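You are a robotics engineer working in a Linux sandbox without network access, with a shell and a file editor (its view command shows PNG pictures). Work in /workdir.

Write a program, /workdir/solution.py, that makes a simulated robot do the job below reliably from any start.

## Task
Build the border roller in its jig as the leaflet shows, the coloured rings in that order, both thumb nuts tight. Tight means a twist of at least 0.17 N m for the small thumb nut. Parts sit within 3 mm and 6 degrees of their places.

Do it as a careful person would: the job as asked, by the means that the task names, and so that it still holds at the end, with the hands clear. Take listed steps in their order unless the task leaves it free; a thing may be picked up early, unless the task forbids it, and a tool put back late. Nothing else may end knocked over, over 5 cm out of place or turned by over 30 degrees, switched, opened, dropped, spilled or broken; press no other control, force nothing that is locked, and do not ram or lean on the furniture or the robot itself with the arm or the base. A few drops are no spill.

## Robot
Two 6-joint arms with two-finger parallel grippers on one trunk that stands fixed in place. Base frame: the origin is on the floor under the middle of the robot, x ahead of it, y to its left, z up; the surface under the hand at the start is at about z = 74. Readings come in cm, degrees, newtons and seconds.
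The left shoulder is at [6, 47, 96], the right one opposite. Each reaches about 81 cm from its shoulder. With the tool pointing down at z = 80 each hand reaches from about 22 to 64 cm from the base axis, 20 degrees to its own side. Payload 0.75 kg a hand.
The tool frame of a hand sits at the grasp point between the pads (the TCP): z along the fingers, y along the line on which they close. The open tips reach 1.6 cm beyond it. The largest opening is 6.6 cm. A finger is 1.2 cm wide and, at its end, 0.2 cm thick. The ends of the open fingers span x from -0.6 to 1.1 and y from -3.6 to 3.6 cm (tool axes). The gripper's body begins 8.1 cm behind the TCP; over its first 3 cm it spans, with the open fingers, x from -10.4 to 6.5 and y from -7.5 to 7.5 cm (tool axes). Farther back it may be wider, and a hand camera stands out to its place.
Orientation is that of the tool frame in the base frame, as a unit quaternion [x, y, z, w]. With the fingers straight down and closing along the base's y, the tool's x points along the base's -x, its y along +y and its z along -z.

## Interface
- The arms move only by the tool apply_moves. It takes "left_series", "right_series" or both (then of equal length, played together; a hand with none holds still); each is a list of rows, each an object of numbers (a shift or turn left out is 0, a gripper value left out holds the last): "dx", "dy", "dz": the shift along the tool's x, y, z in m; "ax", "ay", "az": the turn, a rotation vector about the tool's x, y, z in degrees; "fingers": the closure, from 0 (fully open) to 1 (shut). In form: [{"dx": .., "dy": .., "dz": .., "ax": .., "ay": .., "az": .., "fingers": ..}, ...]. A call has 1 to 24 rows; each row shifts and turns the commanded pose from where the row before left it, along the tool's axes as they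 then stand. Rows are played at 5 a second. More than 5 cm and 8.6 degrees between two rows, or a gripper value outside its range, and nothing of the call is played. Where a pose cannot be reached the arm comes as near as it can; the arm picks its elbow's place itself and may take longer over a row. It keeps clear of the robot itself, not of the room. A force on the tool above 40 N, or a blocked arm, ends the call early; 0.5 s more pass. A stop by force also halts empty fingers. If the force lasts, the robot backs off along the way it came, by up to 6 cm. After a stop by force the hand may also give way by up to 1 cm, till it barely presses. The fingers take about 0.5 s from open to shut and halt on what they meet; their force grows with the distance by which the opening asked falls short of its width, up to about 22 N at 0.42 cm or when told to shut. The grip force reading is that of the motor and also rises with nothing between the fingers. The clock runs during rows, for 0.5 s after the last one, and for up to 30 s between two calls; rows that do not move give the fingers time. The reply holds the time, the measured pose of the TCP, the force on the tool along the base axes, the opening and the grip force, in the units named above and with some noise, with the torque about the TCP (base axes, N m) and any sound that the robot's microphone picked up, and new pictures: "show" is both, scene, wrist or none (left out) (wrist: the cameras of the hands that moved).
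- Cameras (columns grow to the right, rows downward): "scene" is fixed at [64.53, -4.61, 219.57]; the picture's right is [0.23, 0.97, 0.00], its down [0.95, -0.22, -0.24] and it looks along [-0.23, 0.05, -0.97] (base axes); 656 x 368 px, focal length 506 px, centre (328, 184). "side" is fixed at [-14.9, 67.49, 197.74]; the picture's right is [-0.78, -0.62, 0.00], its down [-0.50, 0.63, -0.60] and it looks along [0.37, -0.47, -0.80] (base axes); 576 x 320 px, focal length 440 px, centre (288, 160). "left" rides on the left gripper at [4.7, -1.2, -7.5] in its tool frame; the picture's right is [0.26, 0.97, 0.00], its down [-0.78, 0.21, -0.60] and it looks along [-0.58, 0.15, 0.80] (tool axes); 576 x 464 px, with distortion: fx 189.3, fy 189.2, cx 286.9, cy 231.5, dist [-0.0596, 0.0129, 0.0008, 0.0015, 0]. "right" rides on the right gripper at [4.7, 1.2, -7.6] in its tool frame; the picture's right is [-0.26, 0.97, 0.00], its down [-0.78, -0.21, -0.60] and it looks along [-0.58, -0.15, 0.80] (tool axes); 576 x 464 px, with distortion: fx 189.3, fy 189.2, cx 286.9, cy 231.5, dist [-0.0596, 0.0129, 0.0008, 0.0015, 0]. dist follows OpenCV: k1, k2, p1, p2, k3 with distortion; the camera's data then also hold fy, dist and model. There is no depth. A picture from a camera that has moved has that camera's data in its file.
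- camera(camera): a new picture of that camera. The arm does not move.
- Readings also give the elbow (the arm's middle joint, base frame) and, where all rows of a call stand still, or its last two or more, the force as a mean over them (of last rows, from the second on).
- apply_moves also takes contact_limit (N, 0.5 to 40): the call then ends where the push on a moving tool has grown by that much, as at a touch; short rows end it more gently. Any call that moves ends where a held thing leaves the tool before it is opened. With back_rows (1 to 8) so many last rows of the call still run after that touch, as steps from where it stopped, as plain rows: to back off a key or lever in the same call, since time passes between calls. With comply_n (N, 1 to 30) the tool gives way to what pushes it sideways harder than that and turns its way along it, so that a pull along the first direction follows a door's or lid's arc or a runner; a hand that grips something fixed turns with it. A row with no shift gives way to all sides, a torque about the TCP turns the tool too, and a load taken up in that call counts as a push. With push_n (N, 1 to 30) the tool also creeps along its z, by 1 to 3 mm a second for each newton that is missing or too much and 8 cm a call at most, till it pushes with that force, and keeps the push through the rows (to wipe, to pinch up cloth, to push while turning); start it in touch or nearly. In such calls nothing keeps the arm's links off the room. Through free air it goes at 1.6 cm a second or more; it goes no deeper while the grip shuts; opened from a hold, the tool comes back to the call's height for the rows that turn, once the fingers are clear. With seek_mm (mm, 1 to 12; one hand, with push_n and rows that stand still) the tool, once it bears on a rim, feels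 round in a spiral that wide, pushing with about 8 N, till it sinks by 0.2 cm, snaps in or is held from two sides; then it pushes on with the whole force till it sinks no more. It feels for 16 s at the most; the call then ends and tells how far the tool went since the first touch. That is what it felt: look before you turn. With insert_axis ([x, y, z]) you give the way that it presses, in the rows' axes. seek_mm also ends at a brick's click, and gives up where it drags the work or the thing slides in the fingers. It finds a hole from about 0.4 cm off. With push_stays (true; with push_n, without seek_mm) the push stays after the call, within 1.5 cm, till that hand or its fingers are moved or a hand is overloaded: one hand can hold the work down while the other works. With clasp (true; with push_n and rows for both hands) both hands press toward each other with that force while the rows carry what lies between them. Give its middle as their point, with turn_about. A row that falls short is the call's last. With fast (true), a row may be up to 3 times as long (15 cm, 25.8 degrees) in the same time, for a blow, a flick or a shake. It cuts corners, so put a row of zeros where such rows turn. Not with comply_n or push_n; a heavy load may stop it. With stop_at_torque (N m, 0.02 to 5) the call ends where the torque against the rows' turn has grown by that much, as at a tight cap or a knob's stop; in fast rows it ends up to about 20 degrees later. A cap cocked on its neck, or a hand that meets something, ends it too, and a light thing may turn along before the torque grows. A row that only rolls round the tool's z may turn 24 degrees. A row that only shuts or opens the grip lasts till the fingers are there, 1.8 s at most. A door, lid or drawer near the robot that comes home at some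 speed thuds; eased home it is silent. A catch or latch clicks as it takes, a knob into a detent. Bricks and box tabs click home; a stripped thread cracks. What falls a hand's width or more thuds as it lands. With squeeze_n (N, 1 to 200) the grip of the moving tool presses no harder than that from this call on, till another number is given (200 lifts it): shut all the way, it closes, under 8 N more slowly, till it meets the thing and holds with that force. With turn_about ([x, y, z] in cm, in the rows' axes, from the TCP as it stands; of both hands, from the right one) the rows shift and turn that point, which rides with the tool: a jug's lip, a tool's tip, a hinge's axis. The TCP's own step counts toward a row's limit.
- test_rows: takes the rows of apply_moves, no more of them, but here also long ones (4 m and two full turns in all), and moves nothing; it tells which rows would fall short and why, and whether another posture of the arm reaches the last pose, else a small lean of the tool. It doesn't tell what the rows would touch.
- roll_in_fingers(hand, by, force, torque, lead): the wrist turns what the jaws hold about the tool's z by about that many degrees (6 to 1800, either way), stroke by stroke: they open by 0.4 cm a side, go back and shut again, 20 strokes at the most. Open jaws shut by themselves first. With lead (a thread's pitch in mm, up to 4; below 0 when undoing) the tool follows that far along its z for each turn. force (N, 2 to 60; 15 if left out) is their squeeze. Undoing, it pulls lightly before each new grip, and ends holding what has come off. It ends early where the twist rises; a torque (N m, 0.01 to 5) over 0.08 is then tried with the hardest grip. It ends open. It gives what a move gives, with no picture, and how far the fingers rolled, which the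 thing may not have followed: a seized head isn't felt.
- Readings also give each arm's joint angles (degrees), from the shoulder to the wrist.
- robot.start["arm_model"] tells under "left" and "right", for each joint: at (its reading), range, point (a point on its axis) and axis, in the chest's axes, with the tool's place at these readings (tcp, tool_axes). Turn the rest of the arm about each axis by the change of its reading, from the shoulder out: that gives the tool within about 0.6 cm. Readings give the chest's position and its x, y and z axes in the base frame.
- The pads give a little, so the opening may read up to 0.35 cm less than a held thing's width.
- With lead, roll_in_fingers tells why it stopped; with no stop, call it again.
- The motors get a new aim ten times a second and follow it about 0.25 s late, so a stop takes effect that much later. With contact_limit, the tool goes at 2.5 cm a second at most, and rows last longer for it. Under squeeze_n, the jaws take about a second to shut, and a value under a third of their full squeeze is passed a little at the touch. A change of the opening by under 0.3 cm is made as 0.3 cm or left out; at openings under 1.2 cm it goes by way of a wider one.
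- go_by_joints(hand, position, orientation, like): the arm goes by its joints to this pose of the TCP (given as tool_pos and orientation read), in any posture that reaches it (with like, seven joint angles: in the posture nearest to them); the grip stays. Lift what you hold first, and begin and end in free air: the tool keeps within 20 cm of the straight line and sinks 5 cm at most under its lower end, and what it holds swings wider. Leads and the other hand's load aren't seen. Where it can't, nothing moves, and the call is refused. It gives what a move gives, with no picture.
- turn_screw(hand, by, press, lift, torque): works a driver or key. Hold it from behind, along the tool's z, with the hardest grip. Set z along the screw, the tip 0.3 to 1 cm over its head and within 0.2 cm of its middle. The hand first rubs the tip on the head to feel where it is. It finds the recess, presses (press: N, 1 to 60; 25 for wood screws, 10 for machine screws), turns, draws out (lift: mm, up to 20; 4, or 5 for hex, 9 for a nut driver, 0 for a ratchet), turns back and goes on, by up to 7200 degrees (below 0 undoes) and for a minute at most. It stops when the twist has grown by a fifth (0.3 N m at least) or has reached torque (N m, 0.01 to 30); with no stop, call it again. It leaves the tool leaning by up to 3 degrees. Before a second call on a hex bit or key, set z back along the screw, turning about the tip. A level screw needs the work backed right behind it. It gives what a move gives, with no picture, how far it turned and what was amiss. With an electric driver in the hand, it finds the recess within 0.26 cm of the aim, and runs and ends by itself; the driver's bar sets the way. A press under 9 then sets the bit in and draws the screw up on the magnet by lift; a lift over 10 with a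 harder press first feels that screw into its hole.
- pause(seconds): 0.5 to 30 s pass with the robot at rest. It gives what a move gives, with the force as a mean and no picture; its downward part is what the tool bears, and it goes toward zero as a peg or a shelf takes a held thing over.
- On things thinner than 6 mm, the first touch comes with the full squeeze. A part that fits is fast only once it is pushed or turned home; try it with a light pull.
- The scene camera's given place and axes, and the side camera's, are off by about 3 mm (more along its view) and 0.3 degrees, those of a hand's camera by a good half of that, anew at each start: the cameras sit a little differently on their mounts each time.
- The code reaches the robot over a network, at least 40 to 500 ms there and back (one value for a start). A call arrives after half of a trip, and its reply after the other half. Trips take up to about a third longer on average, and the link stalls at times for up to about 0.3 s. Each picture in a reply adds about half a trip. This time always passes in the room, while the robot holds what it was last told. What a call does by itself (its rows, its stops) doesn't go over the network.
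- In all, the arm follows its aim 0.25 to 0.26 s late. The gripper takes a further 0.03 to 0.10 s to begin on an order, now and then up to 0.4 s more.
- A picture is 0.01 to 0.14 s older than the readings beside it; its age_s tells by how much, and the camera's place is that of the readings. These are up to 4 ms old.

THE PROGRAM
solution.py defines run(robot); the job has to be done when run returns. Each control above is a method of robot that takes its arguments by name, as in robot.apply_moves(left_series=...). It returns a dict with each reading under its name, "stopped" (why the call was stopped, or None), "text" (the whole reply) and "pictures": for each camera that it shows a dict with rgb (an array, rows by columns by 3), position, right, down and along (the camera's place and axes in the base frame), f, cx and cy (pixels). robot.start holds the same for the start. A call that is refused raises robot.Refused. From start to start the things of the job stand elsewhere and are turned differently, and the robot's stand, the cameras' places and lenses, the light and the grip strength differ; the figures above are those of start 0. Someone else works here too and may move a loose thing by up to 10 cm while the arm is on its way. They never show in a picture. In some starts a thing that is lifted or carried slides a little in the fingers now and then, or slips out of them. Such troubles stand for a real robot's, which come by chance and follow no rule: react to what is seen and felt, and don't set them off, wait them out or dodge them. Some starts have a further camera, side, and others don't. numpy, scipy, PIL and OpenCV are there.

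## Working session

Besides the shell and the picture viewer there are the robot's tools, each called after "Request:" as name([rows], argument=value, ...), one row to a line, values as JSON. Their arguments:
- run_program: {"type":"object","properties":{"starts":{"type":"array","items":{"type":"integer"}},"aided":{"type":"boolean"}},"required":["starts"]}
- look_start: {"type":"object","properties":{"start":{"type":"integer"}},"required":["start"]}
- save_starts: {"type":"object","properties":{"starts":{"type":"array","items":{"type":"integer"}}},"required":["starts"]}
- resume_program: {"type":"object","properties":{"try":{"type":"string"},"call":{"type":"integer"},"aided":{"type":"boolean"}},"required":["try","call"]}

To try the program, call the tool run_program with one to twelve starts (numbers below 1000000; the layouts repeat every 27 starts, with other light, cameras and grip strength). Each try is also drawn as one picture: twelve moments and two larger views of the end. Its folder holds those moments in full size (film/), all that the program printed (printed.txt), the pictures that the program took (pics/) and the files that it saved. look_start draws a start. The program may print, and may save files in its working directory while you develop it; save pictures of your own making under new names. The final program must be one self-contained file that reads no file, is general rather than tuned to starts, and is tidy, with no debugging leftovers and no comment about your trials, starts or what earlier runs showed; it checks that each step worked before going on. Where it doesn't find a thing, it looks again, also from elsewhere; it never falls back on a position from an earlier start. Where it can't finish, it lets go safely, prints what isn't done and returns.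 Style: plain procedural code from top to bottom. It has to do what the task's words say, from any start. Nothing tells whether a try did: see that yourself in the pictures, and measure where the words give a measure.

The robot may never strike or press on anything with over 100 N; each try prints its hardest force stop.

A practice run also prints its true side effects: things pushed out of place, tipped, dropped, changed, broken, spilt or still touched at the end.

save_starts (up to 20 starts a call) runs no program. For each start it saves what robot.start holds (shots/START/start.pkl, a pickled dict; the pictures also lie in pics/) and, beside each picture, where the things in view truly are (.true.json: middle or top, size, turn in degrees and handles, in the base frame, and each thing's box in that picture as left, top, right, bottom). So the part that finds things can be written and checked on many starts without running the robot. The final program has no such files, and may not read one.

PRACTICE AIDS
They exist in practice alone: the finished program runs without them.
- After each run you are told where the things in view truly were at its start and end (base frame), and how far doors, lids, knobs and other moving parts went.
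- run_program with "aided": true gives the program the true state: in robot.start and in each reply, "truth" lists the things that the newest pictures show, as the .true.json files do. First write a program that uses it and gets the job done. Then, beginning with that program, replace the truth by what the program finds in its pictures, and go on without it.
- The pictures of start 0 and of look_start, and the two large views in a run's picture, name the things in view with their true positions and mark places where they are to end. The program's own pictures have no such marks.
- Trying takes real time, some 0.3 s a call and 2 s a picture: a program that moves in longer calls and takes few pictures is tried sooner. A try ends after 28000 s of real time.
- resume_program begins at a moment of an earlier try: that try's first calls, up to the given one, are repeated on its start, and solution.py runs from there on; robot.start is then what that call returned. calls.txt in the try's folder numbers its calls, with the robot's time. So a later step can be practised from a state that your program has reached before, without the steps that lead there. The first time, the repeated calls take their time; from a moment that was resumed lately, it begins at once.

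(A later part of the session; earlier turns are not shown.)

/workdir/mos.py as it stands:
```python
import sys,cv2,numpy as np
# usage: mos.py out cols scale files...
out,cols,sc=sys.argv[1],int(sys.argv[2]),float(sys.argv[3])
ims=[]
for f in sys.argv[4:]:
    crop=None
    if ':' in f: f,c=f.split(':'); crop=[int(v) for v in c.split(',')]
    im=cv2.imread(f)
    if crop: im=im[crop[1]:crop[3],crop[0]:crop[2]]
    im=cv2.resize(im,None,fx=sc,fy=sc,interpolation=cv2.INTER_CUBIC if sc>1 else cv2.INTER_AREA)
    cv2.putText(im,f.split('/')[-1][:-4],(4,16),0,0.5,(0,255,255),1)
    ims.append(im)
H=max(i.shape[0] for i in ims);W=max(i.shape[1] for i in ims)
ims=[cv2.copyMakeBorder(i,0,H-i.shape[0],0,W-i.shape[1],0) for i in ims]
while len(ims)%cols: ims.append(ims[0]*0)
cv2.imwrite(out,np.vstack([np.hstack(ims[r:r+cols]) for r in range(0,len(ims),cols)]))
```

```bash
cd /workdir; mkdir -p src; cat > src/a_kin.py <<'EOF'
import numpy as np
import cv2
from scipy.spatial.transform import Rotation

EX, EY, EZ = np.eye(3)
SIDE = {'left': 1, 'right': -1}
UPPER_ARM = np.array([5.955, 0.0, 30.0])
FOREARM = 30.0
HAND = 19.99
JOINT_LOW = np.array([-170, -100, 24, -165, 8, -170.0])
JOINT_HIGH = np.array([170, 68, 165, 165, 122, 170.0])
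S = {}


# ---------------------------------------------------------------- geometry

def rot(axis, degrees):
    return cv2.Rodrigues(np.asarray(axis, float) * np.radians(degrees))[0]


def rotvec(R):
    return np.degrees(Rotation.from_matrix(R).as_rotvec())


def pose(R=np.eye(3), p=(0, 0, 0)):
    T = np.eye(4)
    T[:3, :3], T[:3, 3] = R, p
    return T


def inv(T):
    return pose(T[:3, :3].T, -T[:3, :3].T @ T[:3, 3])


def apply(T, points):
    return np.asarray(points, float) @ T[:3, :3].T + T[:3, 3]


def shifted(T, by):
    return pose(T[:3, :3], T[:3, 3] + by)


def unit(v):
    return v / np.maximum(np.linalg.norm(v, axis=-1, keepdims=True), 1e-9)


def wrap(angle, period=360.0):
    return (angle + period / 2) % period - period / 2


def leaning(heading, lean):
    """Tool orientation with level jaws whose fingers lean from straight down toward a heading."""
    return rot(EZ, heading) @ rot(EY, 180 - lean)


def shoulder(hand):
    return np.array([6.0, 47.0 * SIDE[hand], 96.0])


def links(hand, q):
    """Elbow, wrist and tool pose at the joint angles q."""
    s = SIDE[hand]
    R = rot(EZ, -s * q[0]) @ rot(EY, q[1])
    elbow = shoulder(hand) + R @ UPPER_ARM
    R = R @ rot(EY, q[2])
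    wrist = elbow + FOREARM * R[:, 2]
    R = R @ rot(EZ, -s * q[3]) @ rot(EY, q[4]) @ rot(EZ, -s * q[5])
    return elbow, wrist, pose(R, wrist + HAND * R[:, 2])


def fk(hand, q):
    return links(hand, q)[2]


def ik(hand, T):
    """Joint angles (elbow up) for a tool pose, or None beyond the arm's length."""
    s = SIDE[hand]
    w = T[:3, 3] - HAND * T[:3, 2] - shoulder(hand)
    upper = np.linalg.norm(UPPER_ARM)
    crank = np.degrees(np.arctan2(UPPER_ARM[0], UPPER_ARM[2]))
    c = (w @ w - upper ** 2 - FOREARM ** 2) / (2 * upper * FOREARM)
    if abs(c) > 1:
        return None
    bend = np.arccos(c)
    heading = np.degrees(np.arctan2(w[1], w[0]))
    q1 = np.degrees(np.arctan2(np.hypot(w[0], w[1]), w[2]) - np.arctan2(FOREARM * np.sin(bend), upper + FOREARM * c)) - crank
    q2 = np.degrees(bend) + crank
    M = (rot(EZ, heading) @ rot(EY, q1 + q2)).T @ T[:3, :3]
    q3, q4, q5 = np.degrees([np.arctan2(M[1, 2], M[0, 2]), np.arccos(np.clip(M[2, 2], -1, 1)), np.arctan2(M[2, 1], -M[2, 0])])
    return np.array([-s * heading, q1, q2, -s * q3, q4, -s * q5])


def read_joints(hand, reply):
    """Joint angles that fit all the readings of an arm, finer than the rounded angles alone."""
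    q0 = np.delete(np.array(reply[hand + '_joint angles'], float), 2)
    R = Rotation.from_quat(reply[hand + '_orientation']).as_matrix()

    def misfit(q):
        elbow, _, T = links(hand, q)
        return np.concatenate([(q - q0) / 0.035, (T[:3, 3] - reply[hand + '_tool_pos']) / 0.007,
                               (elbow - reply[hand + '_elbow']) / 0.012, rotvec(T[:3, :3] @ R.T) / 0.07])
    r = misfit(q0)
    J = np.stack([(misfit(q0 + 0.01 * e) - r) / 0.01 for e in np.eye(6)], 1)
    return q0 - np.linalg.lstsq(J, r, rcond=None)[0]

EOF
cat > src/x_survey.py <<'EOF'
import pickle
def run(robot):
    log = []
    C = {}
    Q = {}
    def sync(h, T):
        r = robot.go_by_joints(hand=h, position=list(T[:3, 3]), orientation=list(Rotation.from_matrix(T[:3, :3]).as_quat()))
        C[h] = T
        Q[h] = read_joints(h, r)
    def go(h, T, show=None, tag='', fingers=None):
        q0, q1 = ik(h, C[h]), ik(h, T)
        if q1 is None or np.any(q1 < JOINT_LOW) or np.any(q1 > JOINT_HIGH):
            print('skip', tag, q1); return
        T0 = C[h]
        rv = rotvec(T0[:3, :3].T @ T[:3, :3])
        n = int(max(1, np.ceil(np.linalg.norm(T[:3, 3] - T0[:3, 3]) / 3.0), np.ceil(np.linalg.norm(rv) / 7)))
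        rows = []
        for k in range(1, n + 1):
            N = pose(T0[:3, :3] @ rot(rv, k / n), T0[:3, 3] + (T[:3, 3] - T0[:3, 3]) * k / n)
            D = inv(C[h]) @ N
            row = dict(zip(['dx', 'dy', 'dz', 'ax', 'ay', 'az'], list(D[:3, 3] / 100) + list(rotvec(D[:3, :3]))))
            if fingers is not None: row['fingers'] = fingers
            rows.append(row)
            qprev = ik(h, C[h])
            C[h] = N
        rows += [{'dx': 0.0}] * (1 if fingers is None else 4)
        while rows:
            part, rows = rows[:24], rows[24:]
            kw = {h + '_series': part}
            if show and not rows: kw['show'] = show
            r = robot.apply_moves(**kw)
        log.append(dict(tag=tag, hand=h, qc=q1, dq=q1 - qprev, q0=Q[h], q=read_joints(h, r), r=r))
        Q[h] = log[-1]['q']
        if r['stopped']: print(tag, r['stopped'])
    def shot(h, tag):
        r = robot.camera(camera=h)
        log.append(dict(tag=tag, hand=h, q=read_joints(h, r) if h in SIDE else None, r=r))
    tr = robot.start['truth']
    tr = tr['things'] if isinstance(tr, dict) else tr
    at = lambda n, k=0: np.array([t for t in tr if n in t['name']][k]['centre'])
    ax = at('frame') * [1, 1, 0] + [0, 7.0, 88.2]
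    P = lambda p, hd, ln: pose(leaning(hd, ln), p)
    sync('right', P([34, -28, 104], 30, 10))
    sync('left', P([34, 20, 104], -30, 10))
    L, R = 'left', 'right'
    go(L, P([40, 22, 96], -30, 0), 'both', 'ov')
    go(L, P([36, 8, 96], -10, 0), 'wrist', 'ov')
    go(L, P([42, 12, 96], -80, 10), 'wrist', 'ov')
    go(L, P(ax + [0, 0, 6], -45, 30), 'wrist', 'fr')
    go(L, P(ax + [0, 0, 3], -45, 30), 'wrist', 'fr')
    go(L, P(ax + [0, 0, 3], -10, 30), 'wrist', 'fr')
    go(L, P(ax + [0, 0, 3], -85, 30), 'wrist', 'fr')
    go(L, P(ax + [0, 0, 3], -45, 30), None, 'fr')
    go(R, P(ax + [-9, -9, 3], 30, 35), 'wrist', 'obs')
    go(R, P(ax + [-7, -8, 6], 45, 20), 'wrist', 'obs')
    go(L, P(ax + [-3, 3, 6], -45, 30), None, 'fr', fingers=0.6)
    shot(R, 'obs'); shot(L, 'fing')
    go(L, P(ax + [-3, 3, 6], -45, 30), 'wrist', 'fing', fingers=1.0)
    shot(R, 'obs')
    go(L, P(ax + [-3, 3, 6], -90, 0), None, 'fr', fingers=0.0)
    shot(R, 'obs')
    go(R, P([34, -20, 100], 30, 10), 'wrist', 'ov')
    c = at('core')
    go(L, P(c + [0, 0, 16], -35, 10), None, 'core')
    go(L, P(c + [1, -1, 8], -35, 0), 'wrist', 'core')
    go(L, P(c + [0, 0, 8], -35, 30), 'wrist', 'core')
    go(L, P(c + [0, 0, 16], -35, 10), None, 'core')
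    for n, k in [('red', 1), ('yellow', 0), ('black', 0), ('bush', 0)]:
        c = at(n, k)
        hd = np.degrees(np.arctan2(c[1] - 47, c[0] - 6))
        go(L, P(c + [0, 0, 17], hd, 0), None, n)
        go(L, P(c + [0, 0, 7], hd, 0), 'wrist', n)
        go(L, P(c + rot(EZ, hd) @ [4, 0, 4], hd, 0), 'wrist', n)
        go(L, P(c + [0, 0, 4], hd, 30), 'wrist', n)
        go(L, P(c + [0, 0, 17], hd, 0), None, n)
    go(L, P([30, 30, 100], -30, 0), None, '')
    for n, k in [('nut', 0), ('red', 0), ('green', 0), ('plate', 0), ('disc', 0)]:
        c = at(n, k)
        hd = np.degrees(np.arctan2(c[1] + 47, c[0] - 6))
        go(R, P(c + [0, 0, 17], hd, 0), None, n)
        go(R, P(c + [0, 0, 7], hd, 0), 'wrist', n)
        go(R, P(c + rot(EZ, hd) @ [4, 0, 4.5], hd, 0), 'wrist', n)
        go(R, P(c + [0, 0, 4], hd, 25), 'wrist', n)
        go(R, P(c + [0, 0, 17], hd, 0), None, n)
    go(R, P([34, -28, 100], 30, 10), 'both', 'ov')
    pickle.dump((tr, log), open('log.pkl', 'wb'))
EOF
cat src/a_kin.py src/x_survey.py > solution.py
```

```text
(no output)
```

Request:
run_program(starts=[0], aided=true)

```text
start 0: the program crashed; ended at 28 s after 14 calls; force stops 0; side effects: none; picture: runs/008_start0/film.png
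truly, at the start (base frame, cm): white bush middle [25.6, 6.1, 75.3], turned 26.0 degrees; square core middle [54.8, 15.2, 79.1], turned -169.0 degrees; black bar ring middle [37.7, 40.0, 75.3], turned -55.0 degrees; red dot ring middle [43.1, -15.4, 75.4], turned 57.0 degrees; yellow diamond ring middle [35.1, 30.1, 75.4], turned -162.0 degrees; green leaf ring middle [40.4, -31.3, 75.7], turned -88.0 degrees; yellow diamond ring middle [55.3, 24.4, 75.4], turned 161.0 degrees; red dot ring middle [44.1, 19.2, 75.4], turned 109.0 degrees; black bar ring middle [52.2, -4.3, 75.3], turned -5.0 degrees; end disc middle [55.1, -29.5, 75.3], turned -5.0 degrees; white bush middle [30.4, -6.0, 75.3], turned 118.0 degrees; blue side plate middle [50.5, -21.5, 76.0], turned -90.0 degrees; small thumb nut middle [36.7, -7.1, 75.6], turned 26.0 degrees; small thumb nut middle [51.9, -14.0, 75.6], turned -4.0 degrees; blue roller frame middle [44.5, 0.4, 81.4], turned -90.0 degrees; roller work board middle [41.0, 4.0, 76.0], turned -90.0 degrees
truly, at the end (base frame, cm): white bush middle [25.6, 6.1, 75.3], turned 26.0 degrees; square core middle [54.8, 15.2, 79.1], turned -169.0 degrees; black bar ring middle [37.7, 40.0, 75.3], turned -55.0 degrees; red dot ring middle [43.1, -15.4, 75.4], turned 57.0 degrees; yellow diamond ring middle [35.1, 30.1, 75.4], turned -162.0 degrees; green leaf ring middle [40.4, -31.3, 75.7], turned -88.0 degrees; yellow diamond ring middle [55.3, 24.4, 75.4], turned 161.0 degrees; red dot ring middle [44.1, 19.2, 75.4], turned 109.0 degrees; black bar ring middle [52.2, -4.3, 75.3], turned -5.0 degrees; end disc middle [55.1, -29.5, 75.3], turned -5.0 degrees; white bush middle [30.4, -6.0, 75.3], turned 118.0 degrees; blue side plate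 middle [50.5, -21.5, 76.0], turned -90.0 degrees; small thumb nut middle [36.7, -7.1, 75.6], turned 26.0 degrees; small thumb nut middle [51.9, -14.0, 75.6], turned -4.0 degrees; blue roller frame middle [44.5, 0.4, 81.4], turned -90.0 degrees; roller work board middle [41.0, 4.0, 76.0], turned -90.0 degrees
Traceback (most recent call last):
  File "solution.py", line 162, in run
    shot(R, 'obs'); shot(L, 'fing')
    ~~~~^^^^^^^^^^
  File "solution.py", line 142, in shot
    log.append(dict(tag=tag, hand=h, q=read_joints(h, r) if h in SIDE else None, r=r))
                                       ~~~~~~~~~~~^^^^^^
  File "solution.py", line 95, in read_joints
    q0 = np.delete(np.array(reply[hand + '_joint angles'], float), 2)
                            ~~~~~^^^^^^^^^^^^^^^^^^^^^^^^
KeyError: 'right_joint angles'
```

```bash
cd /workdir; D=$(ls -d runs/*/ | tail -1); cat $D/printed.txt; ls $D/pics/*.png | xargs -n1 basename | tr '\n' ' '
```

```text
Traceback (most recent call last):
  File "solution.py", line 162, in run
    shot(R, 'obs'); shot(L, 'fing')
    ~~~~^^^^^^^^^^
  File "solution.py", line 142, in shot
    log.append(dict(tag=tag, hand=h, q=read_joints(h, r) if h in SIDE else None, r=r))
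                                       ~~~~~~~~~~~^^^^^^
  File "solution.py", line 95, in read_joints
    q0 = np.delete(np.array(reply[hand + '_joint angles'], float), 2)
                            ~~~~~^^^^^^^^^^^^^^^^^^^^^^^^
KeyError: 'right_joint angles'
000_left.png 000_right.png 000_scene.png 000_side.png 003_left.png 003_scene.png 004_left.png 005_left.png 007_left.png 008_left.png 009_left.png 011_left.png 014_right.png 015_right.png 018_right.png 
```

```bash
cd /workdir; sed -i "s/r = robot.camera(camera=h)/r = robot.apply_moves(**{h + '_series': [{'dx': 0.0}], 'show': 'wrist'})/" src/x_survey.py; cat src/a_kin.py src/x_survey.py > solution.py
```

```text
(no output)
```

Request:
run_program(starts=[0], aided=true)

```text
start 0: the program ran to its end; ended at 124 s after 66 calls; force stops 0; side effects: none; picture: runs/009_start0/film.png
truly, at the start (base frame, cm): white bush middle [25.6, 6.1, 75.3], turned 26.0 degrees; square core middle [54.8, 15.2, 79.1], turned -169.0 degrees; black bar ring middle [37.7, 40.0, 75.3], turned -55.0 degrees; red dot ring middle [43.1, -15.4, 75.4], turned 57.0 degrees; yellow diamond ring middle [35.1, 30.1, 75.4], turned -162.0 degrees; green leaf ring middle [40.4, -31.3, 75.7], turned -88.0 degrees; yellow diamond ring middle [55.3, 24.4, 75.4], turned 161.0 degrees; red dot ring middle [44.1, 19.2, 75.4], turned 109.0 degrees; black bar ring middle [52.2, -4.3, 75.3], turned -5.0 degrees; end disc middle [55.1, -29.5, 75.3], turned -5.0 degrees; white bush middle [30.4, -6.0, 75.3], turned 118.0 degrees; blue side plate middle [50.5, -21.5, 76.0], turned -90.0 degrees; small thumb nut middle [36.7, -7.1, 75.6], turned 26.0 degrees; small thumb nut middle [51.9, -14.0, 75.6], turned -4.0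 degrees; blue roller frame middle [44.5, 0.4, 81.4], turned -90.0 degrees; roller work board middle [41.0, 4.0, 76.0], turned -90.0 degrees
truly, at the end (base frame, cm): white bush middle [25.6, 6.1, 75.3], turned 26.0 degrees; square core middle [54.8, 15.2, 79.1], turned -169.0 degrees; black bar ring middle [37.7, 40.0, 75.3], turned -55.0 degrees; red dot ring middle [43.1, -15.5, 75.4], turned 58.0 degrees; yellow diamond ring middle [35.1, 30.1, 75.4], turned -162.0 degrees; green leaf ring middle [40.4, -31.3, 75.7], turned -88.0 degrees; yellow diamond ring middle [55.3, 24.4, 75.4], turned 161.0 degrees; red dot ring middle [44.1, 19.2, 75.4], turned 109.0 degrees; black bar ring middle [52.2, -4.3, 75.3], turned -5.0 degrees; end disc middle [55.1, -29.5, 75.3], turned -5.0 degrees; white bush middle [30.4, -6.0, 75.3], turned 118.0 degrees; blue side plate middle [49.0, -22.1, 76.0], turned -84.0 degrees; small thumb nut middle [36.7, -7.1, 75.6], turned 26.0 degrees; small thumb nut middle [51.9, -14.0, 75.6], turned -4.0 degrees; blue roller frame middle [44.6, 0.4, 81.4], turned -90.0 degrees; roller work board middle [41.0, 4.0, 76.0], turned -90.0 degrees
skip core None
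skip yellow [  30.14613526   11.3418835   145.25100246 -180.            6.59288596
  180.        ]
skip black [  12.45223471   10.36909501  147.68636693 -180.            8.05546194
  180.        ]
skip bush [6.43954390e+01 2.42594793e+01 1.19811205e+02 5.41332117e-15
 5.92931529e+00 1.84191276e-14]
skip green [2.45317355e+01 1.52765943e+01 1.33130827e+02 5.74591539e-16
 6.59257891e+00 5.22458161e-15]
```

```bash
cd /workdir; D=$(ls -d runs/*/ | tail -1); cat $D/printed.txt; ls $D/pics/*.png | xargs -n1 basename | tr '\n' ' '
```

```text
skip core None
skip yellow [  30.14613526   11.3418835   145.25100246 -180.            6.59288596
  180.        ]
skip black [  12.45223471   10.36909501  147.68636693 -180.            8.05546194
  180.        ]
skip bush [6.43954390e+01 2.42594793e+01 1.19811205e+02 5.41332117e-15
 5.92931529e+00 1.84191276e-14]
skip green [2.45317355e+01 1.52765943e+01 1.33130827e+02 5.74591539e-16
 6.59257891e+00 5.22458161e-15]
000_left.png 000_right.png 000_scene.png 000_side.png 003_left.png 003_scene.png 004_left.png 005_left.png 007_left.png 008_left.png 009_left.png 011_left.png 014_right.png 015_right.png 018_right.png 019_left.png 020_left.png 021_right.png 024_right.png 025_right.png 028_left.png 031_left.png 033_left.png 034_left.png 038_left.png 039_left.png 043_left.png 045_left.png 049_left.png 050_left.png 055_right.png 057_right.png 058_right.png 062_right.png 063_right.png 064_right.png 068_right.png 070_right.png 074_right.png 075_right.png 076_right.png 080_right.png 081_right.png 082_right.png 085_right.png 085_scene.png 
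```

```bash
cd /workdir; P=runs/009_start0/pics; python3 mos.py v/a.png 3 1.1 $P/007_left.png $P/008_left.png $P/009_left.png $P/011_left.png $P/014_right.png $P/015_right.png $P/018_right.png $P/021_right.png $P/024_right.png
```

```text
(no output)
```

View /workdir/v/a.png

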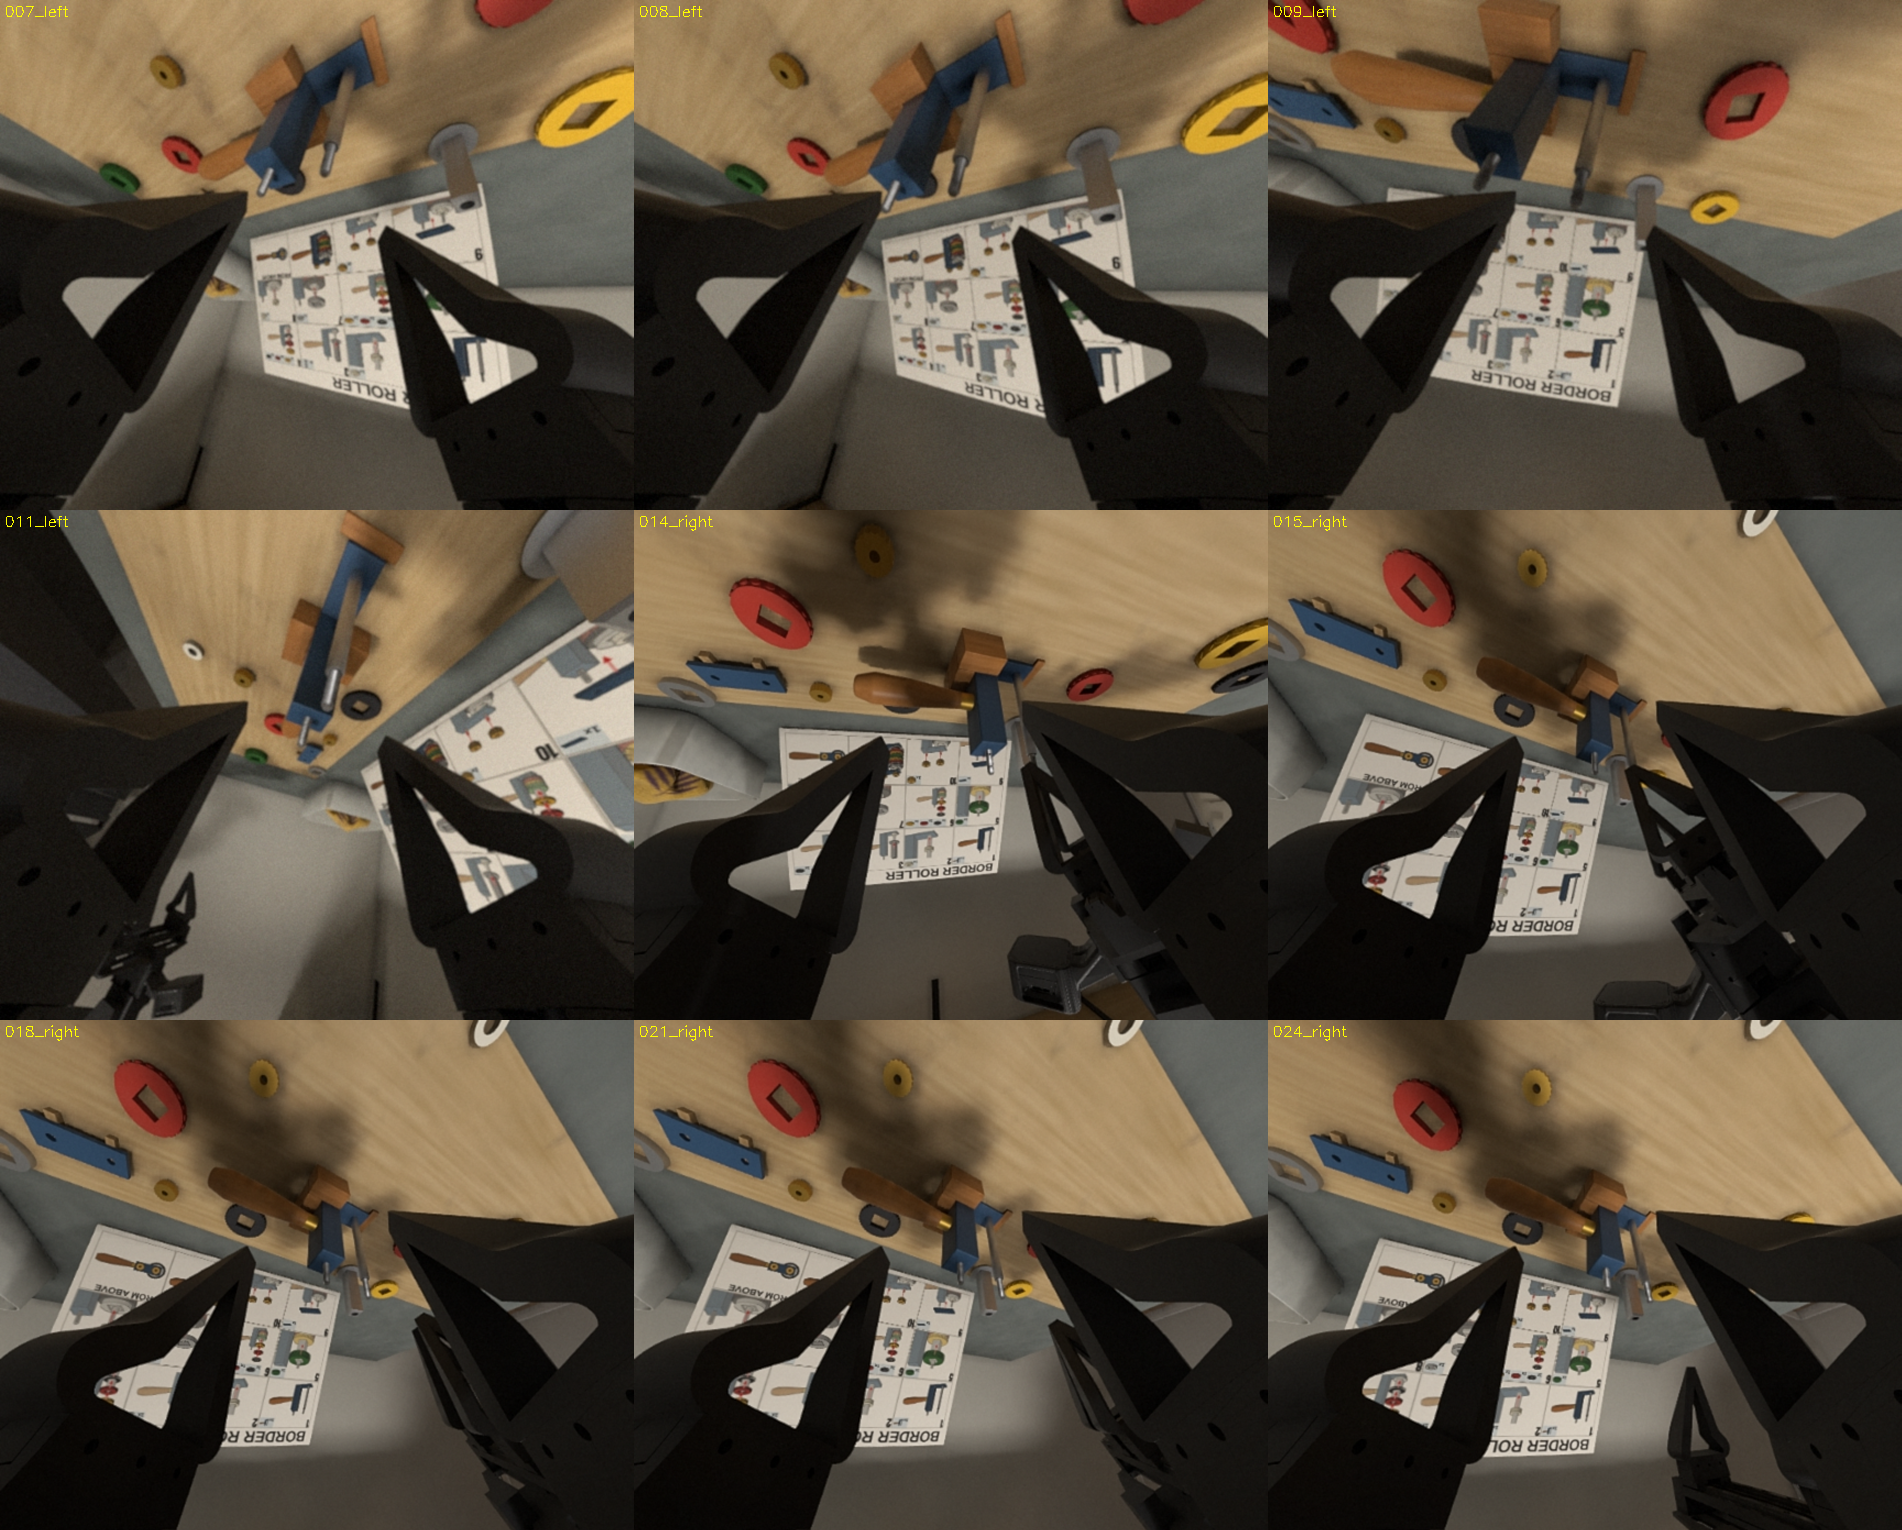

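```bash
cd /workdir; P=runs/009_start0/pics; C=:130,0,430,260; python3 mos.py v/a.png 4 1.6 $P/028_left.png$C $P/033_left.png$C $P/034_left.png$C $P/039_left.png$C $P/045_left.png$C $P/050_left.png$C $P/057_right.png$C $P/058_right.png$C $P/070_right.png$C $P/075_right.png$C $P/076_right.png$C $P/081_right.png$C
```

```text
(no output)
```

View /workdir/v/a.png

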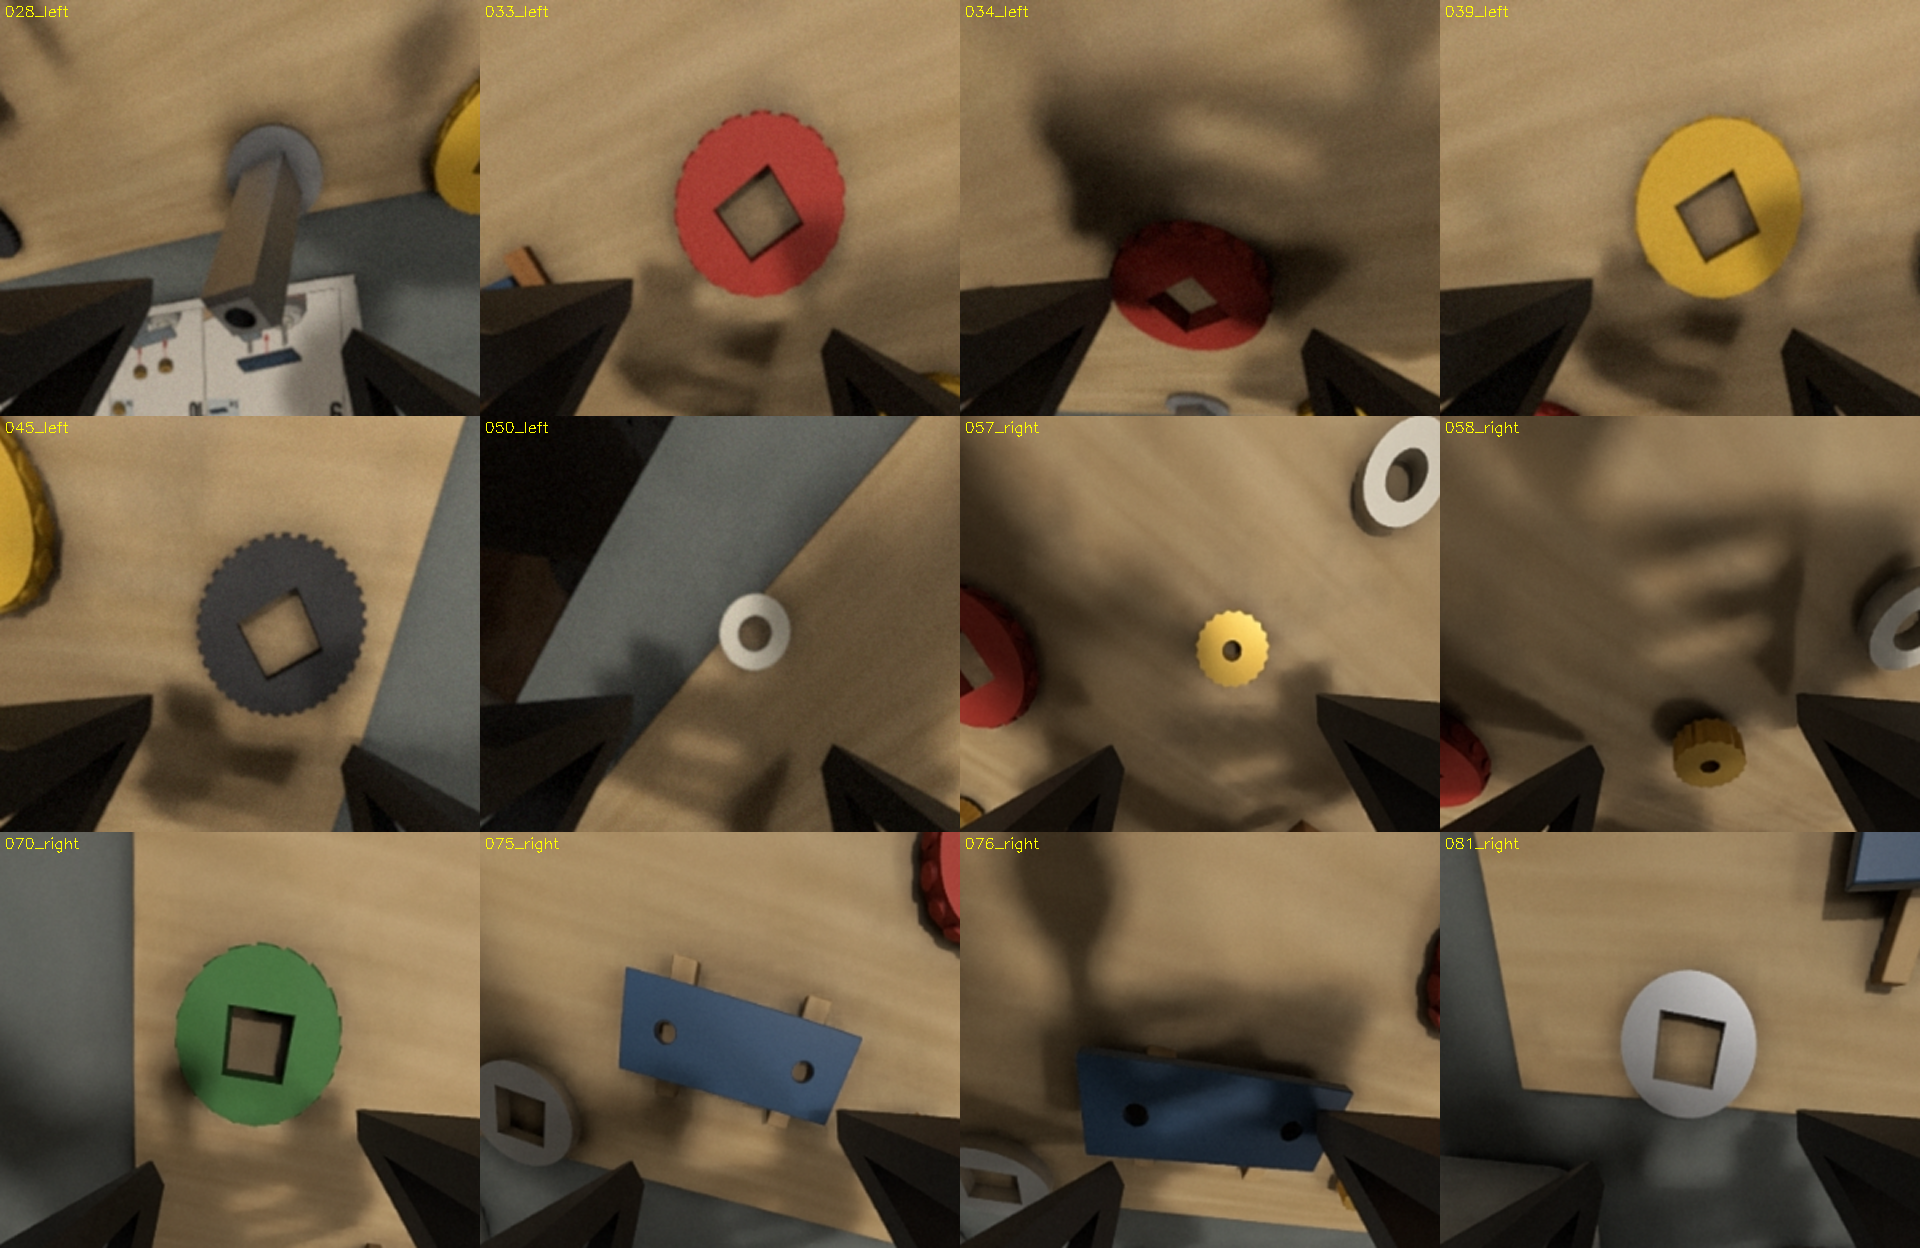

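```bash
cd /workdir; cat > off.py <<'EOF'
import pickle,sys
exec(open('/workdir/src/a_kin.py').read())
from scipy.optimize import least_squares
np.set_printoptions(linewidth=200,suppress=True,precision=2)
def camT(p):
    R=np.stack([p['right'],p['down'],p['along']],1); u,_,vt=np.linalg.svd(R)
    return pose(u@vt,p['position'])
def project(p,T,pts):
    c=apply(inv(T),pts); z=np.maximum(c[...,2],0.05)
    x,y=c[...,0]/z,c[...,1]/z
    if 'dist' in p:
        k1,k2,p1,p2,k3=p['dist']; r=np.minimum(x*x+y*y,9)
        g=1+k1*r+k2*r*r+k3*r**3
        x,y=x*g+2*p1*x*y+p2*(r+2*x*x),y*g+p1*(r+2*y*y)+2*p2*x*y
    return np.stack([x*p['f']+p['cx'],y*p.get('fy',p['f'])+p['cy']],-1)
def rays(p,T,uv):
    K=np.array([[p['f'],0,p['cx']],[0,p.get('fy',p['f']),p['cy']],[0,0,1]])
    n=cv2.undistortPointsIter(np.asarray(uv,float).reshape(-1,1,2),K,np.array(p.get('dist',np.zeros(5)),float),None,None,(3,30,1e-6)).reshape(-1,2)
    return np.c_[n,np.ones(len(n))]@T[:3,:3].T
def nudge(T,v):
    return pose(rot(v[3:6],1)@T[:3,:3],T[:3,3]+v[:3])
def circle(r,z,n=48):
    a=np.arange(n)*2*np.pi/n
    return np.c_[r*np.cos(a),r*np.sin(a),np.full(n,z)],np.c_[-np.sin(a),np.cos(a),np.zeros(n)]
def seg(a,b,n,m=0.12):
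    a,b=np.array(a,float),np.array(b,float)
    t=np.linspace(m,1-m,n)[:,None]
    return a+(b-a)*t,np.tile(unit(b-a),(n,1))
def poly(c,n,m=0.12):
    return cat([seg(c[i],c[(i+1)%len(c)],n,m) for i in range(len(c))])
def rect(x,y,z,n,m=0.12):
    return poly([[x,y,z],[-x,y,z],[-x,-y,z],[x,-y,z]],n,m)
def cat(L):
    return tuple(np.concatenate(x) for x in zip(*L))
def edges(img,uv,nrm,K,step=0.5):
    s=np.arange(-K-1,K+1.01,step)
    tan=nrm[:,::-1]*[1,-1]
    P=0
    for t in (-1,0,1):
        g=(uv[:,None]+s[None,:,None]*nrm[:,None]+t*tan[:,None]).astype(np.float32)
        P=P+cv2.remap(img,g[...,0],g[...,1],cv2.INTER_CUBIC,borderMode=cv2.BORDER_REPLICATE)/3
    G=np.linalg.norm(P[:,2:]-P[:,:-2],axis=-1); s=s[1:-1]
    W=G*np.exp(-0.5*(s/(K*0.8))**2)
    pk=(G[:,1:-1]>=G[:,:-2])&(G[:,1:-1]>G[:,2:])
    i=np.argmax(W[:,1:-1]*pk,1)+1; k=np.arange(len(uv))
    a,b,c=G[k,i-1],G[k,i],G[k,i+1]
    d=s[i]+step*np.clip(0.5*(a-c)/np.minimum(a-2*b+c,-1e-6),-1,1)
    return d,b*pk.any(1)
def draw(p,uv,sc=2,col=(0,255,0),im=None,box=None):
    if im is None: im=cv2.resize(p['rgb'],None,fx=sc,fy=sc,interpolation=cv2.INTER_CUBIC)
    for u,v in uv:
        if abs(u)<2000 and abs(v)<2000: cv2.circle(im,(int(round((u+.5)*sc-.5)),int(round((v+.5)*sc-.5))),1,col,-1)
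    return im
def save(n,im): cv2.imwrite('/workdir/v/'+n+'.png',im[:,:,::-1])
def grid(ims,cols):
    H=max(i.shape[0] for i in ims);W=max(i.shape[1] for i in ims)
    ims=[cv2.copyMakeBorder(i,0,H-i.shape[0],0,W-i.shape[1],0) for i in ims]
    while len(ims)%cols: ims.append(ims[0]*0)
    return np.vstack([np.hstack(ims[r:r+cols]) for r in range(0,len(ims),cols)])
EOF
cat > t1.py <<'EOF'
exec(open('off.py').read())
tr,log=pickle.load(open('runs/009_start0/log.pkl','rb'))
pics=[(e,e['r']['pictures'][e['hand']]) for e in log if e['hand'] in e['r'].get('pictures',{})]
masks={}
for h in SIDE:
    st=np.stack([p['rgb'].max(-1) for e,p in pics if e['hand']==h])
    masks[h]=cv2.dilate((np.percentile(st,85,axis=0)<60).astype(np.uint8),np.ones((9,9),np.uint8))
def scene(tr):
    L=[]
    for t in tr:
        T=pose(rot(EZ,t['yaw']),t['centre']); z=t['size'][2]/2
        if 'ring' in t['name'] or 'disc' in t['name']: m=cat([circle(t['size'][0]/2-(0.05 if 'ring' in t['name'] else 0),z,24),rect(1.03,1.03,z,4,0.2)])
        elif 'bush' in t['name']: m=cat([circle(1.1,z,16),circle(.5,z,8)])
        elif 'nut' in t['name']: m=circle(1.17,z,16)
        elif 'board' in t['name']: m=rect(40,16,74.9-76,50,0.01)
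        else: continue
        L.append((apply(T,m[0]),m[1]@T[:3,:3].T))
    return cat(L)
out=[];ims=[]
for e,p in pics:
    P,D=scene(tr)
    T0=camT(p); h=e['hand']
    f=p['rgb'].astype(np.float32)
    lg=np.log(f+8); ch=lg-0.7*lg.mean(-1,keepdims=True); ch=cv2.GaussianBlur(ch,(0,0),1.0)
    gx,gy=cv2.Sobel(ch,-1,1,0)/8,cv2.Sobel(ch,-1,0,1)/8
    def obs(T):
        uv=project(p,T,P); t=unit(project(p,T,P+0.01*D)-uv); n=t[:,::-1]*[1,-1]
        c=apply(inv(T),P)
        ok=(c[:,2]>2)&(uv[:,0]>3)&(uv[:,0]<572)&(uv[:,1]>3)&(uv[:,1]<460)&(np.hypot(c[:,0],c[:,1])<2.4*c[:,2])
        ok[ok]&=masks[h][uv[ok,1].astype(int),uv[ok,0].astype(int)]==0
        return uv,n,ok
    # orientation-channel cost maps
    ang=np.arange(8)*np.pi/8
    E=[np.minimum(np.linalg.norm(gx*np.cos(a)+gy*np.sin(a),axis=-1),0.05)*(1-masks[h]) for a in ang]
    wr=links(h,e['q'])[1]
    rng=np.random.default_rng(0)
    def poseof(v):
        R=rot(v[3:],1); tcp=fk(h,e['q'])[:3,3]
        return pose(R@T0[:3,:3],tcp+v[:3]+R@(T0[:3,3]-tcp))
    mu=np.zeros(6) if not out or out[-1]['hand']!=h else out[-1]['v'].copy()*0.7; sd=np.array([.7,.7,.7,3,3,3])
    for sg in [5,4,3,2,2,1.5,1]:
        B=np.stack([cv2.GaussianBlur(x,(0,0),sg)-cv2.GaussianBlur(x,(0,0),sg*4) for x in E])
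        V=mu+sd*rng.standard_normal((400,6)); sc=[]
        for v in V:
            uv,n,ok=obs(poseof(v)); k=np.round(np.arctan2(n[ok,1],n[ok,0])/np.pi*8).astype(int)%8
            sc.append(B[k,np.round(uv[ok,1]).astype(int),np.round(uv[ok,0]).astype(int)].sum())
        el=V[np.argsort(sc)[-25:]]; mu=el.mean(0); sd=el.std(0)*1.1+0.02
    v=mu
    for K in [5,3,2,2]:
        uv,n,ok=obs(poseof(v)); d,w=edges(ch,uv[ok],n[ok],K); tgt=uv[ok]+d[:,None]*n[ok]; good=w>0.02
        fun=lambda v:np.r_[(((project(p,poseof(v),P[ok])-tgt)*n[ok]).sum(1))[good],v*0.1]
        s=least_squares(fun,v,loss='cauchy',f_scale=0.7); v=s.x
    T=poseof(v)
    inl=(np.abs(s.fun)<1).sum()
    out.append(dict(hand=h,q=e['q'],v=v,T=T,p=p,tag=e['tag'],inl=inl))
    Rt=fk(h,e['q'])[:3,:3]
    print(len(out)-1,h[0],e['tag'][:4].ljust(4),np.round(e['q']).astype(int),'dp',v[:3],'dr',v[3:],'tool',Rt.T@v[3:],inl,ok.sum())
    uv,n,ok=obs(T); ims.append(cv2.resize(draw(p,uv[ok],1),None,fx=.55,fy=.55,interpolation=cv2.INTER_AREA))
pickle.dump(out,open('loc0.pkl','wb'))
save('a',grid(ims,6))
EOF
time python3 t1.py
```

```text
0 l ov   [36 15 91  0 75  6] dp [0.02 0.16 0.01] dr [-1.7   2.6   2.06] tool [ 2.81  1.4  -2.01] 319 357
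1 l ov   [52 28 70  0 82 42] dp [0.04 0.33 0.06] dr [-1.    2.88  1.68] tool [ 1.52  2.67 -1.64] 282 318
2 l ov   [ 42  26  76   6  72 -39] dp [0.12 0.17 0.11] dr [-1.54  2.86  1.73] tool [ 2.81 -1.04 -2.14] 303 380
3 l fr   [46 24 87  0 41  1] dp [ 0.26  0.3  -0.11] dr [-1.38  2.5   2.3 ] tool [ 1.35  0.77 -3.32] 187 231
4 l fr   [46 25 89  0 36  1] dp [ 0.35  0.35 -0.1 ] dr [-1.33  2.6   2.4 ] tool [ 1.25  0.89 -3.45] 170 222
5 l fr   [ 53  29  84 -27  49  57] dp [ 0.41  0.75 -0.27] dr [-1.21  2.68  2.73] tool [ 0.14  2.46 -3.17] 200 236
6 l fr   [ 38  30  83  27  51 -61] dp [ 0.23 -0.05  0.4 ] dr [-1.69  2.52  1.8 ] tool [ 1.47 -1.48 -2.85] 254 297
7 r obs  [ 64  24  94 -31  38  54] dp [ 1.37 -0.82 -0.48] dr [-3.77 -0.96 -1.76] tool [ 4.09  1.07 -0.62] 252 300
8 r obs  [57 30 73 -5 59 14] dp [ 0.84 -0.96 -0.71] dr [-4.66  0.51 -0.95] tool [ 3.07  3.66 -0.05] 186 244
9 r obs  [57 30 73 -5 59 14] dp [ 0.81 -0.95 -0.72] dr [-4.65  0.57 -0.95] tool [ 3.03  3.7  -0.03] 218 242
10 l fing [46 17 98 -1 37  2] dp [ 0.3   0.43 -0.11] dr [-1.39  2.58  2.43] tool [ 1.33  0.85 -3.47] 229 276
11 l fing [46 17 98 -1 37  2] dp [ 0.33  0.41 -0.1 ] dr [-1.34  2.65  2.44] tool [ 1.34  0.93 -3.48] 219 275
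12 r obs  [57 30 73 -5 59 14] dp [ 0.81 -0.95 -0.72] dr [-4.64  0.58 -0.95] tool [ 3.02  3.7  -0.03] 213 242
13 r obs  [57 31 73 -4 59 16] dp [ 0.78 -0.99 -0.71] dr [-4.61  0.65 -0.91] tool [3.13 3.57 0.  ] 222 248
14 r ov   [ 46   2 101  -3  69  16] dp [ 0.73 -1.   -0.37] dr [-4.81  1.18 -0.89] tool [3.66 3.44 0.32] 300 317
15 l core [33 36 83  2 34 -4] dp [0.25 0.28 0.03] dr [-1.4   2.25  2.81] tool [ 0.87  1.03 -3.62] 115 123
16 l red  [36 34 88  0 59  0] dp [0.23 0.09 0.25] dr [-0.84  3.4   3.46] tool [ 2.71  2.26 -3.43] 60 71
17 l red  [36 44 76  0 61  0] dp [0.11 0.22 0.12] dr [-1.47  3.02  2.6 ] tool [ 3.01  1.57 -2.54] 58 69
18 l red  [ 36  28 116  -2   8   3] dp [0.4  0.83 0.26] dr [0.39 6.7  0.56] tool [ 2.93  5.66 -2.17] 68 125
19 l yell [ 30  14 122   0  44   0] dp [ 0.07  0.14 -0.03] dr [-1.47  2.11  3.23] tool [ 2.36  1.09 -3.21] 193 214
20 l yell [ 30  23 115   0  43   0] dp [ 0.08  0.18 -0.01] dr [-1.3   2.08  3.35] tool [ 2.24  1.14 -3.31] 156 186
21 l blac [ 13  12 125   0  43   0] dp [ 0.11  0.01 -0.03] dr [-1.78  1.76  3.31] tool [ 2.13  1.33 -3.3 ] 131 142
22 l blac [ 12  22 118   0  41   0] dp [ 0.07  0.07 -0.09] dr [-1.59  1.59  3.36] tool [ 1.95  1.21 -3.32] 98 115
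23 l bush [64 31 93  0 57  0] dp [0.15 0.25 0.07] dr [-0.23  2.73  2.89] tool [ 2.59  0.98 -2.87] 264 337
24 l bush [64 41 82  0 58  0] dp [0.14 0.31 0.1 ] dr [-0.14  2.64  2.81] tool [ 2.49  1.01 -2.77] 231 271
25 r nut  [52 39 78  0 64  0] dp [ 0.64 -1.06 -0.37] dr [-5.03  0.71 -0.11] tool [2.52 4.41 0.12] 211 275
26 r nut  [52 49 65  0 68  2] dp [ 0.51 -1.1  -0.37] dr [-5.08  0.49 -0.32] tool [2.85 4.23 0.39] 143 208
27 r nut  [ 53  33 103  -1  21   1] dp [ 0.18 -0.32 -0.78] dr [-4.41  2.14 -0.41] tool [ 1.04  4.81 -0.02] 155 229
28 r red  [40 36 82  0 62  0] dp [ 0.35 -0.9  -0.37] dr [-4.8   1.58 -0.08] tool [2.61 4.32 0.1 ] 206 224
29 r red  [40 46 71  0 64  0] dp [ 0.31 -0.96 -0.38] dr [-4.66  1.57 -0.12] tool [2.51 4.23 0.16] 154 173
30 r red  [ 40  31 108   1  19  -1] dp [ 0.22 -0.29 -0.98] dr [-3.56  2.55  0.9 ] tool [ 0.6   4.26 -1.23] 164 200
31 r gree [ 24  19 113   0  49   0] dp [ 0.35 -0.69 -0.19] dr [-3.81  3.64  0.46] tool [ 1.94  4.9  -0.46] 123 139
32 r gree [ 24  28 104   0  49   0] dp [ 0.21 -0.66 -0.21] dr [-3.64  3.53  0.52] tool [ 1.85  4.73 -0.49] 109 110
33 r plat [30 40 74  0 66  0] dp [ 0.29 -0.76 -0.18] dr [-4.35  2.8  -0.31] tool [2.38 4.59 0.33] 97 105
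34 r plat [30 51 60  0 70  0] dp [ 0.02 -0.71 -0.24] dr [-4.38  2.64 -0.38] tool [2.48 4.47 0.42] 88 91
35 r plat [ 30  33 101   0  22   0] dp [-0.29 -0.39 -0.55] dr [-1.55  3.61  3.42] tool [-1.78  3.91 -2.94] 63 113
36 r disc [20 43 71  0 67  0] dp [ 0.16 -0.82 -0.13] dr [-1.81  4.98 -0.43] tool [0.01 5.3  0.42] 75 81
37 r disc [20 54 56  0 72  0] dp [-0.07 -0.51 -0.42] dr [-5.    2.9  -0.45] tool [3.71 4.43 0.52] 61 58
38 r disc [20 36 99  0 23  0] dp [ 0.16 -0.03 -0.98] dr [-2.99  3.74  0.82] tool [ 1.09  4.53 -1.36] 56 59
39 r ov   [ 34  -7 112  -1  67   5] dp [ 0.52 -0.96 -0.4 ] dr [-4.48  2.27 -0.77] tool [2.83 4.2  0.35] 290 307
real	1m18.562s
user	1m16.787s
sys	0m0.566s
```

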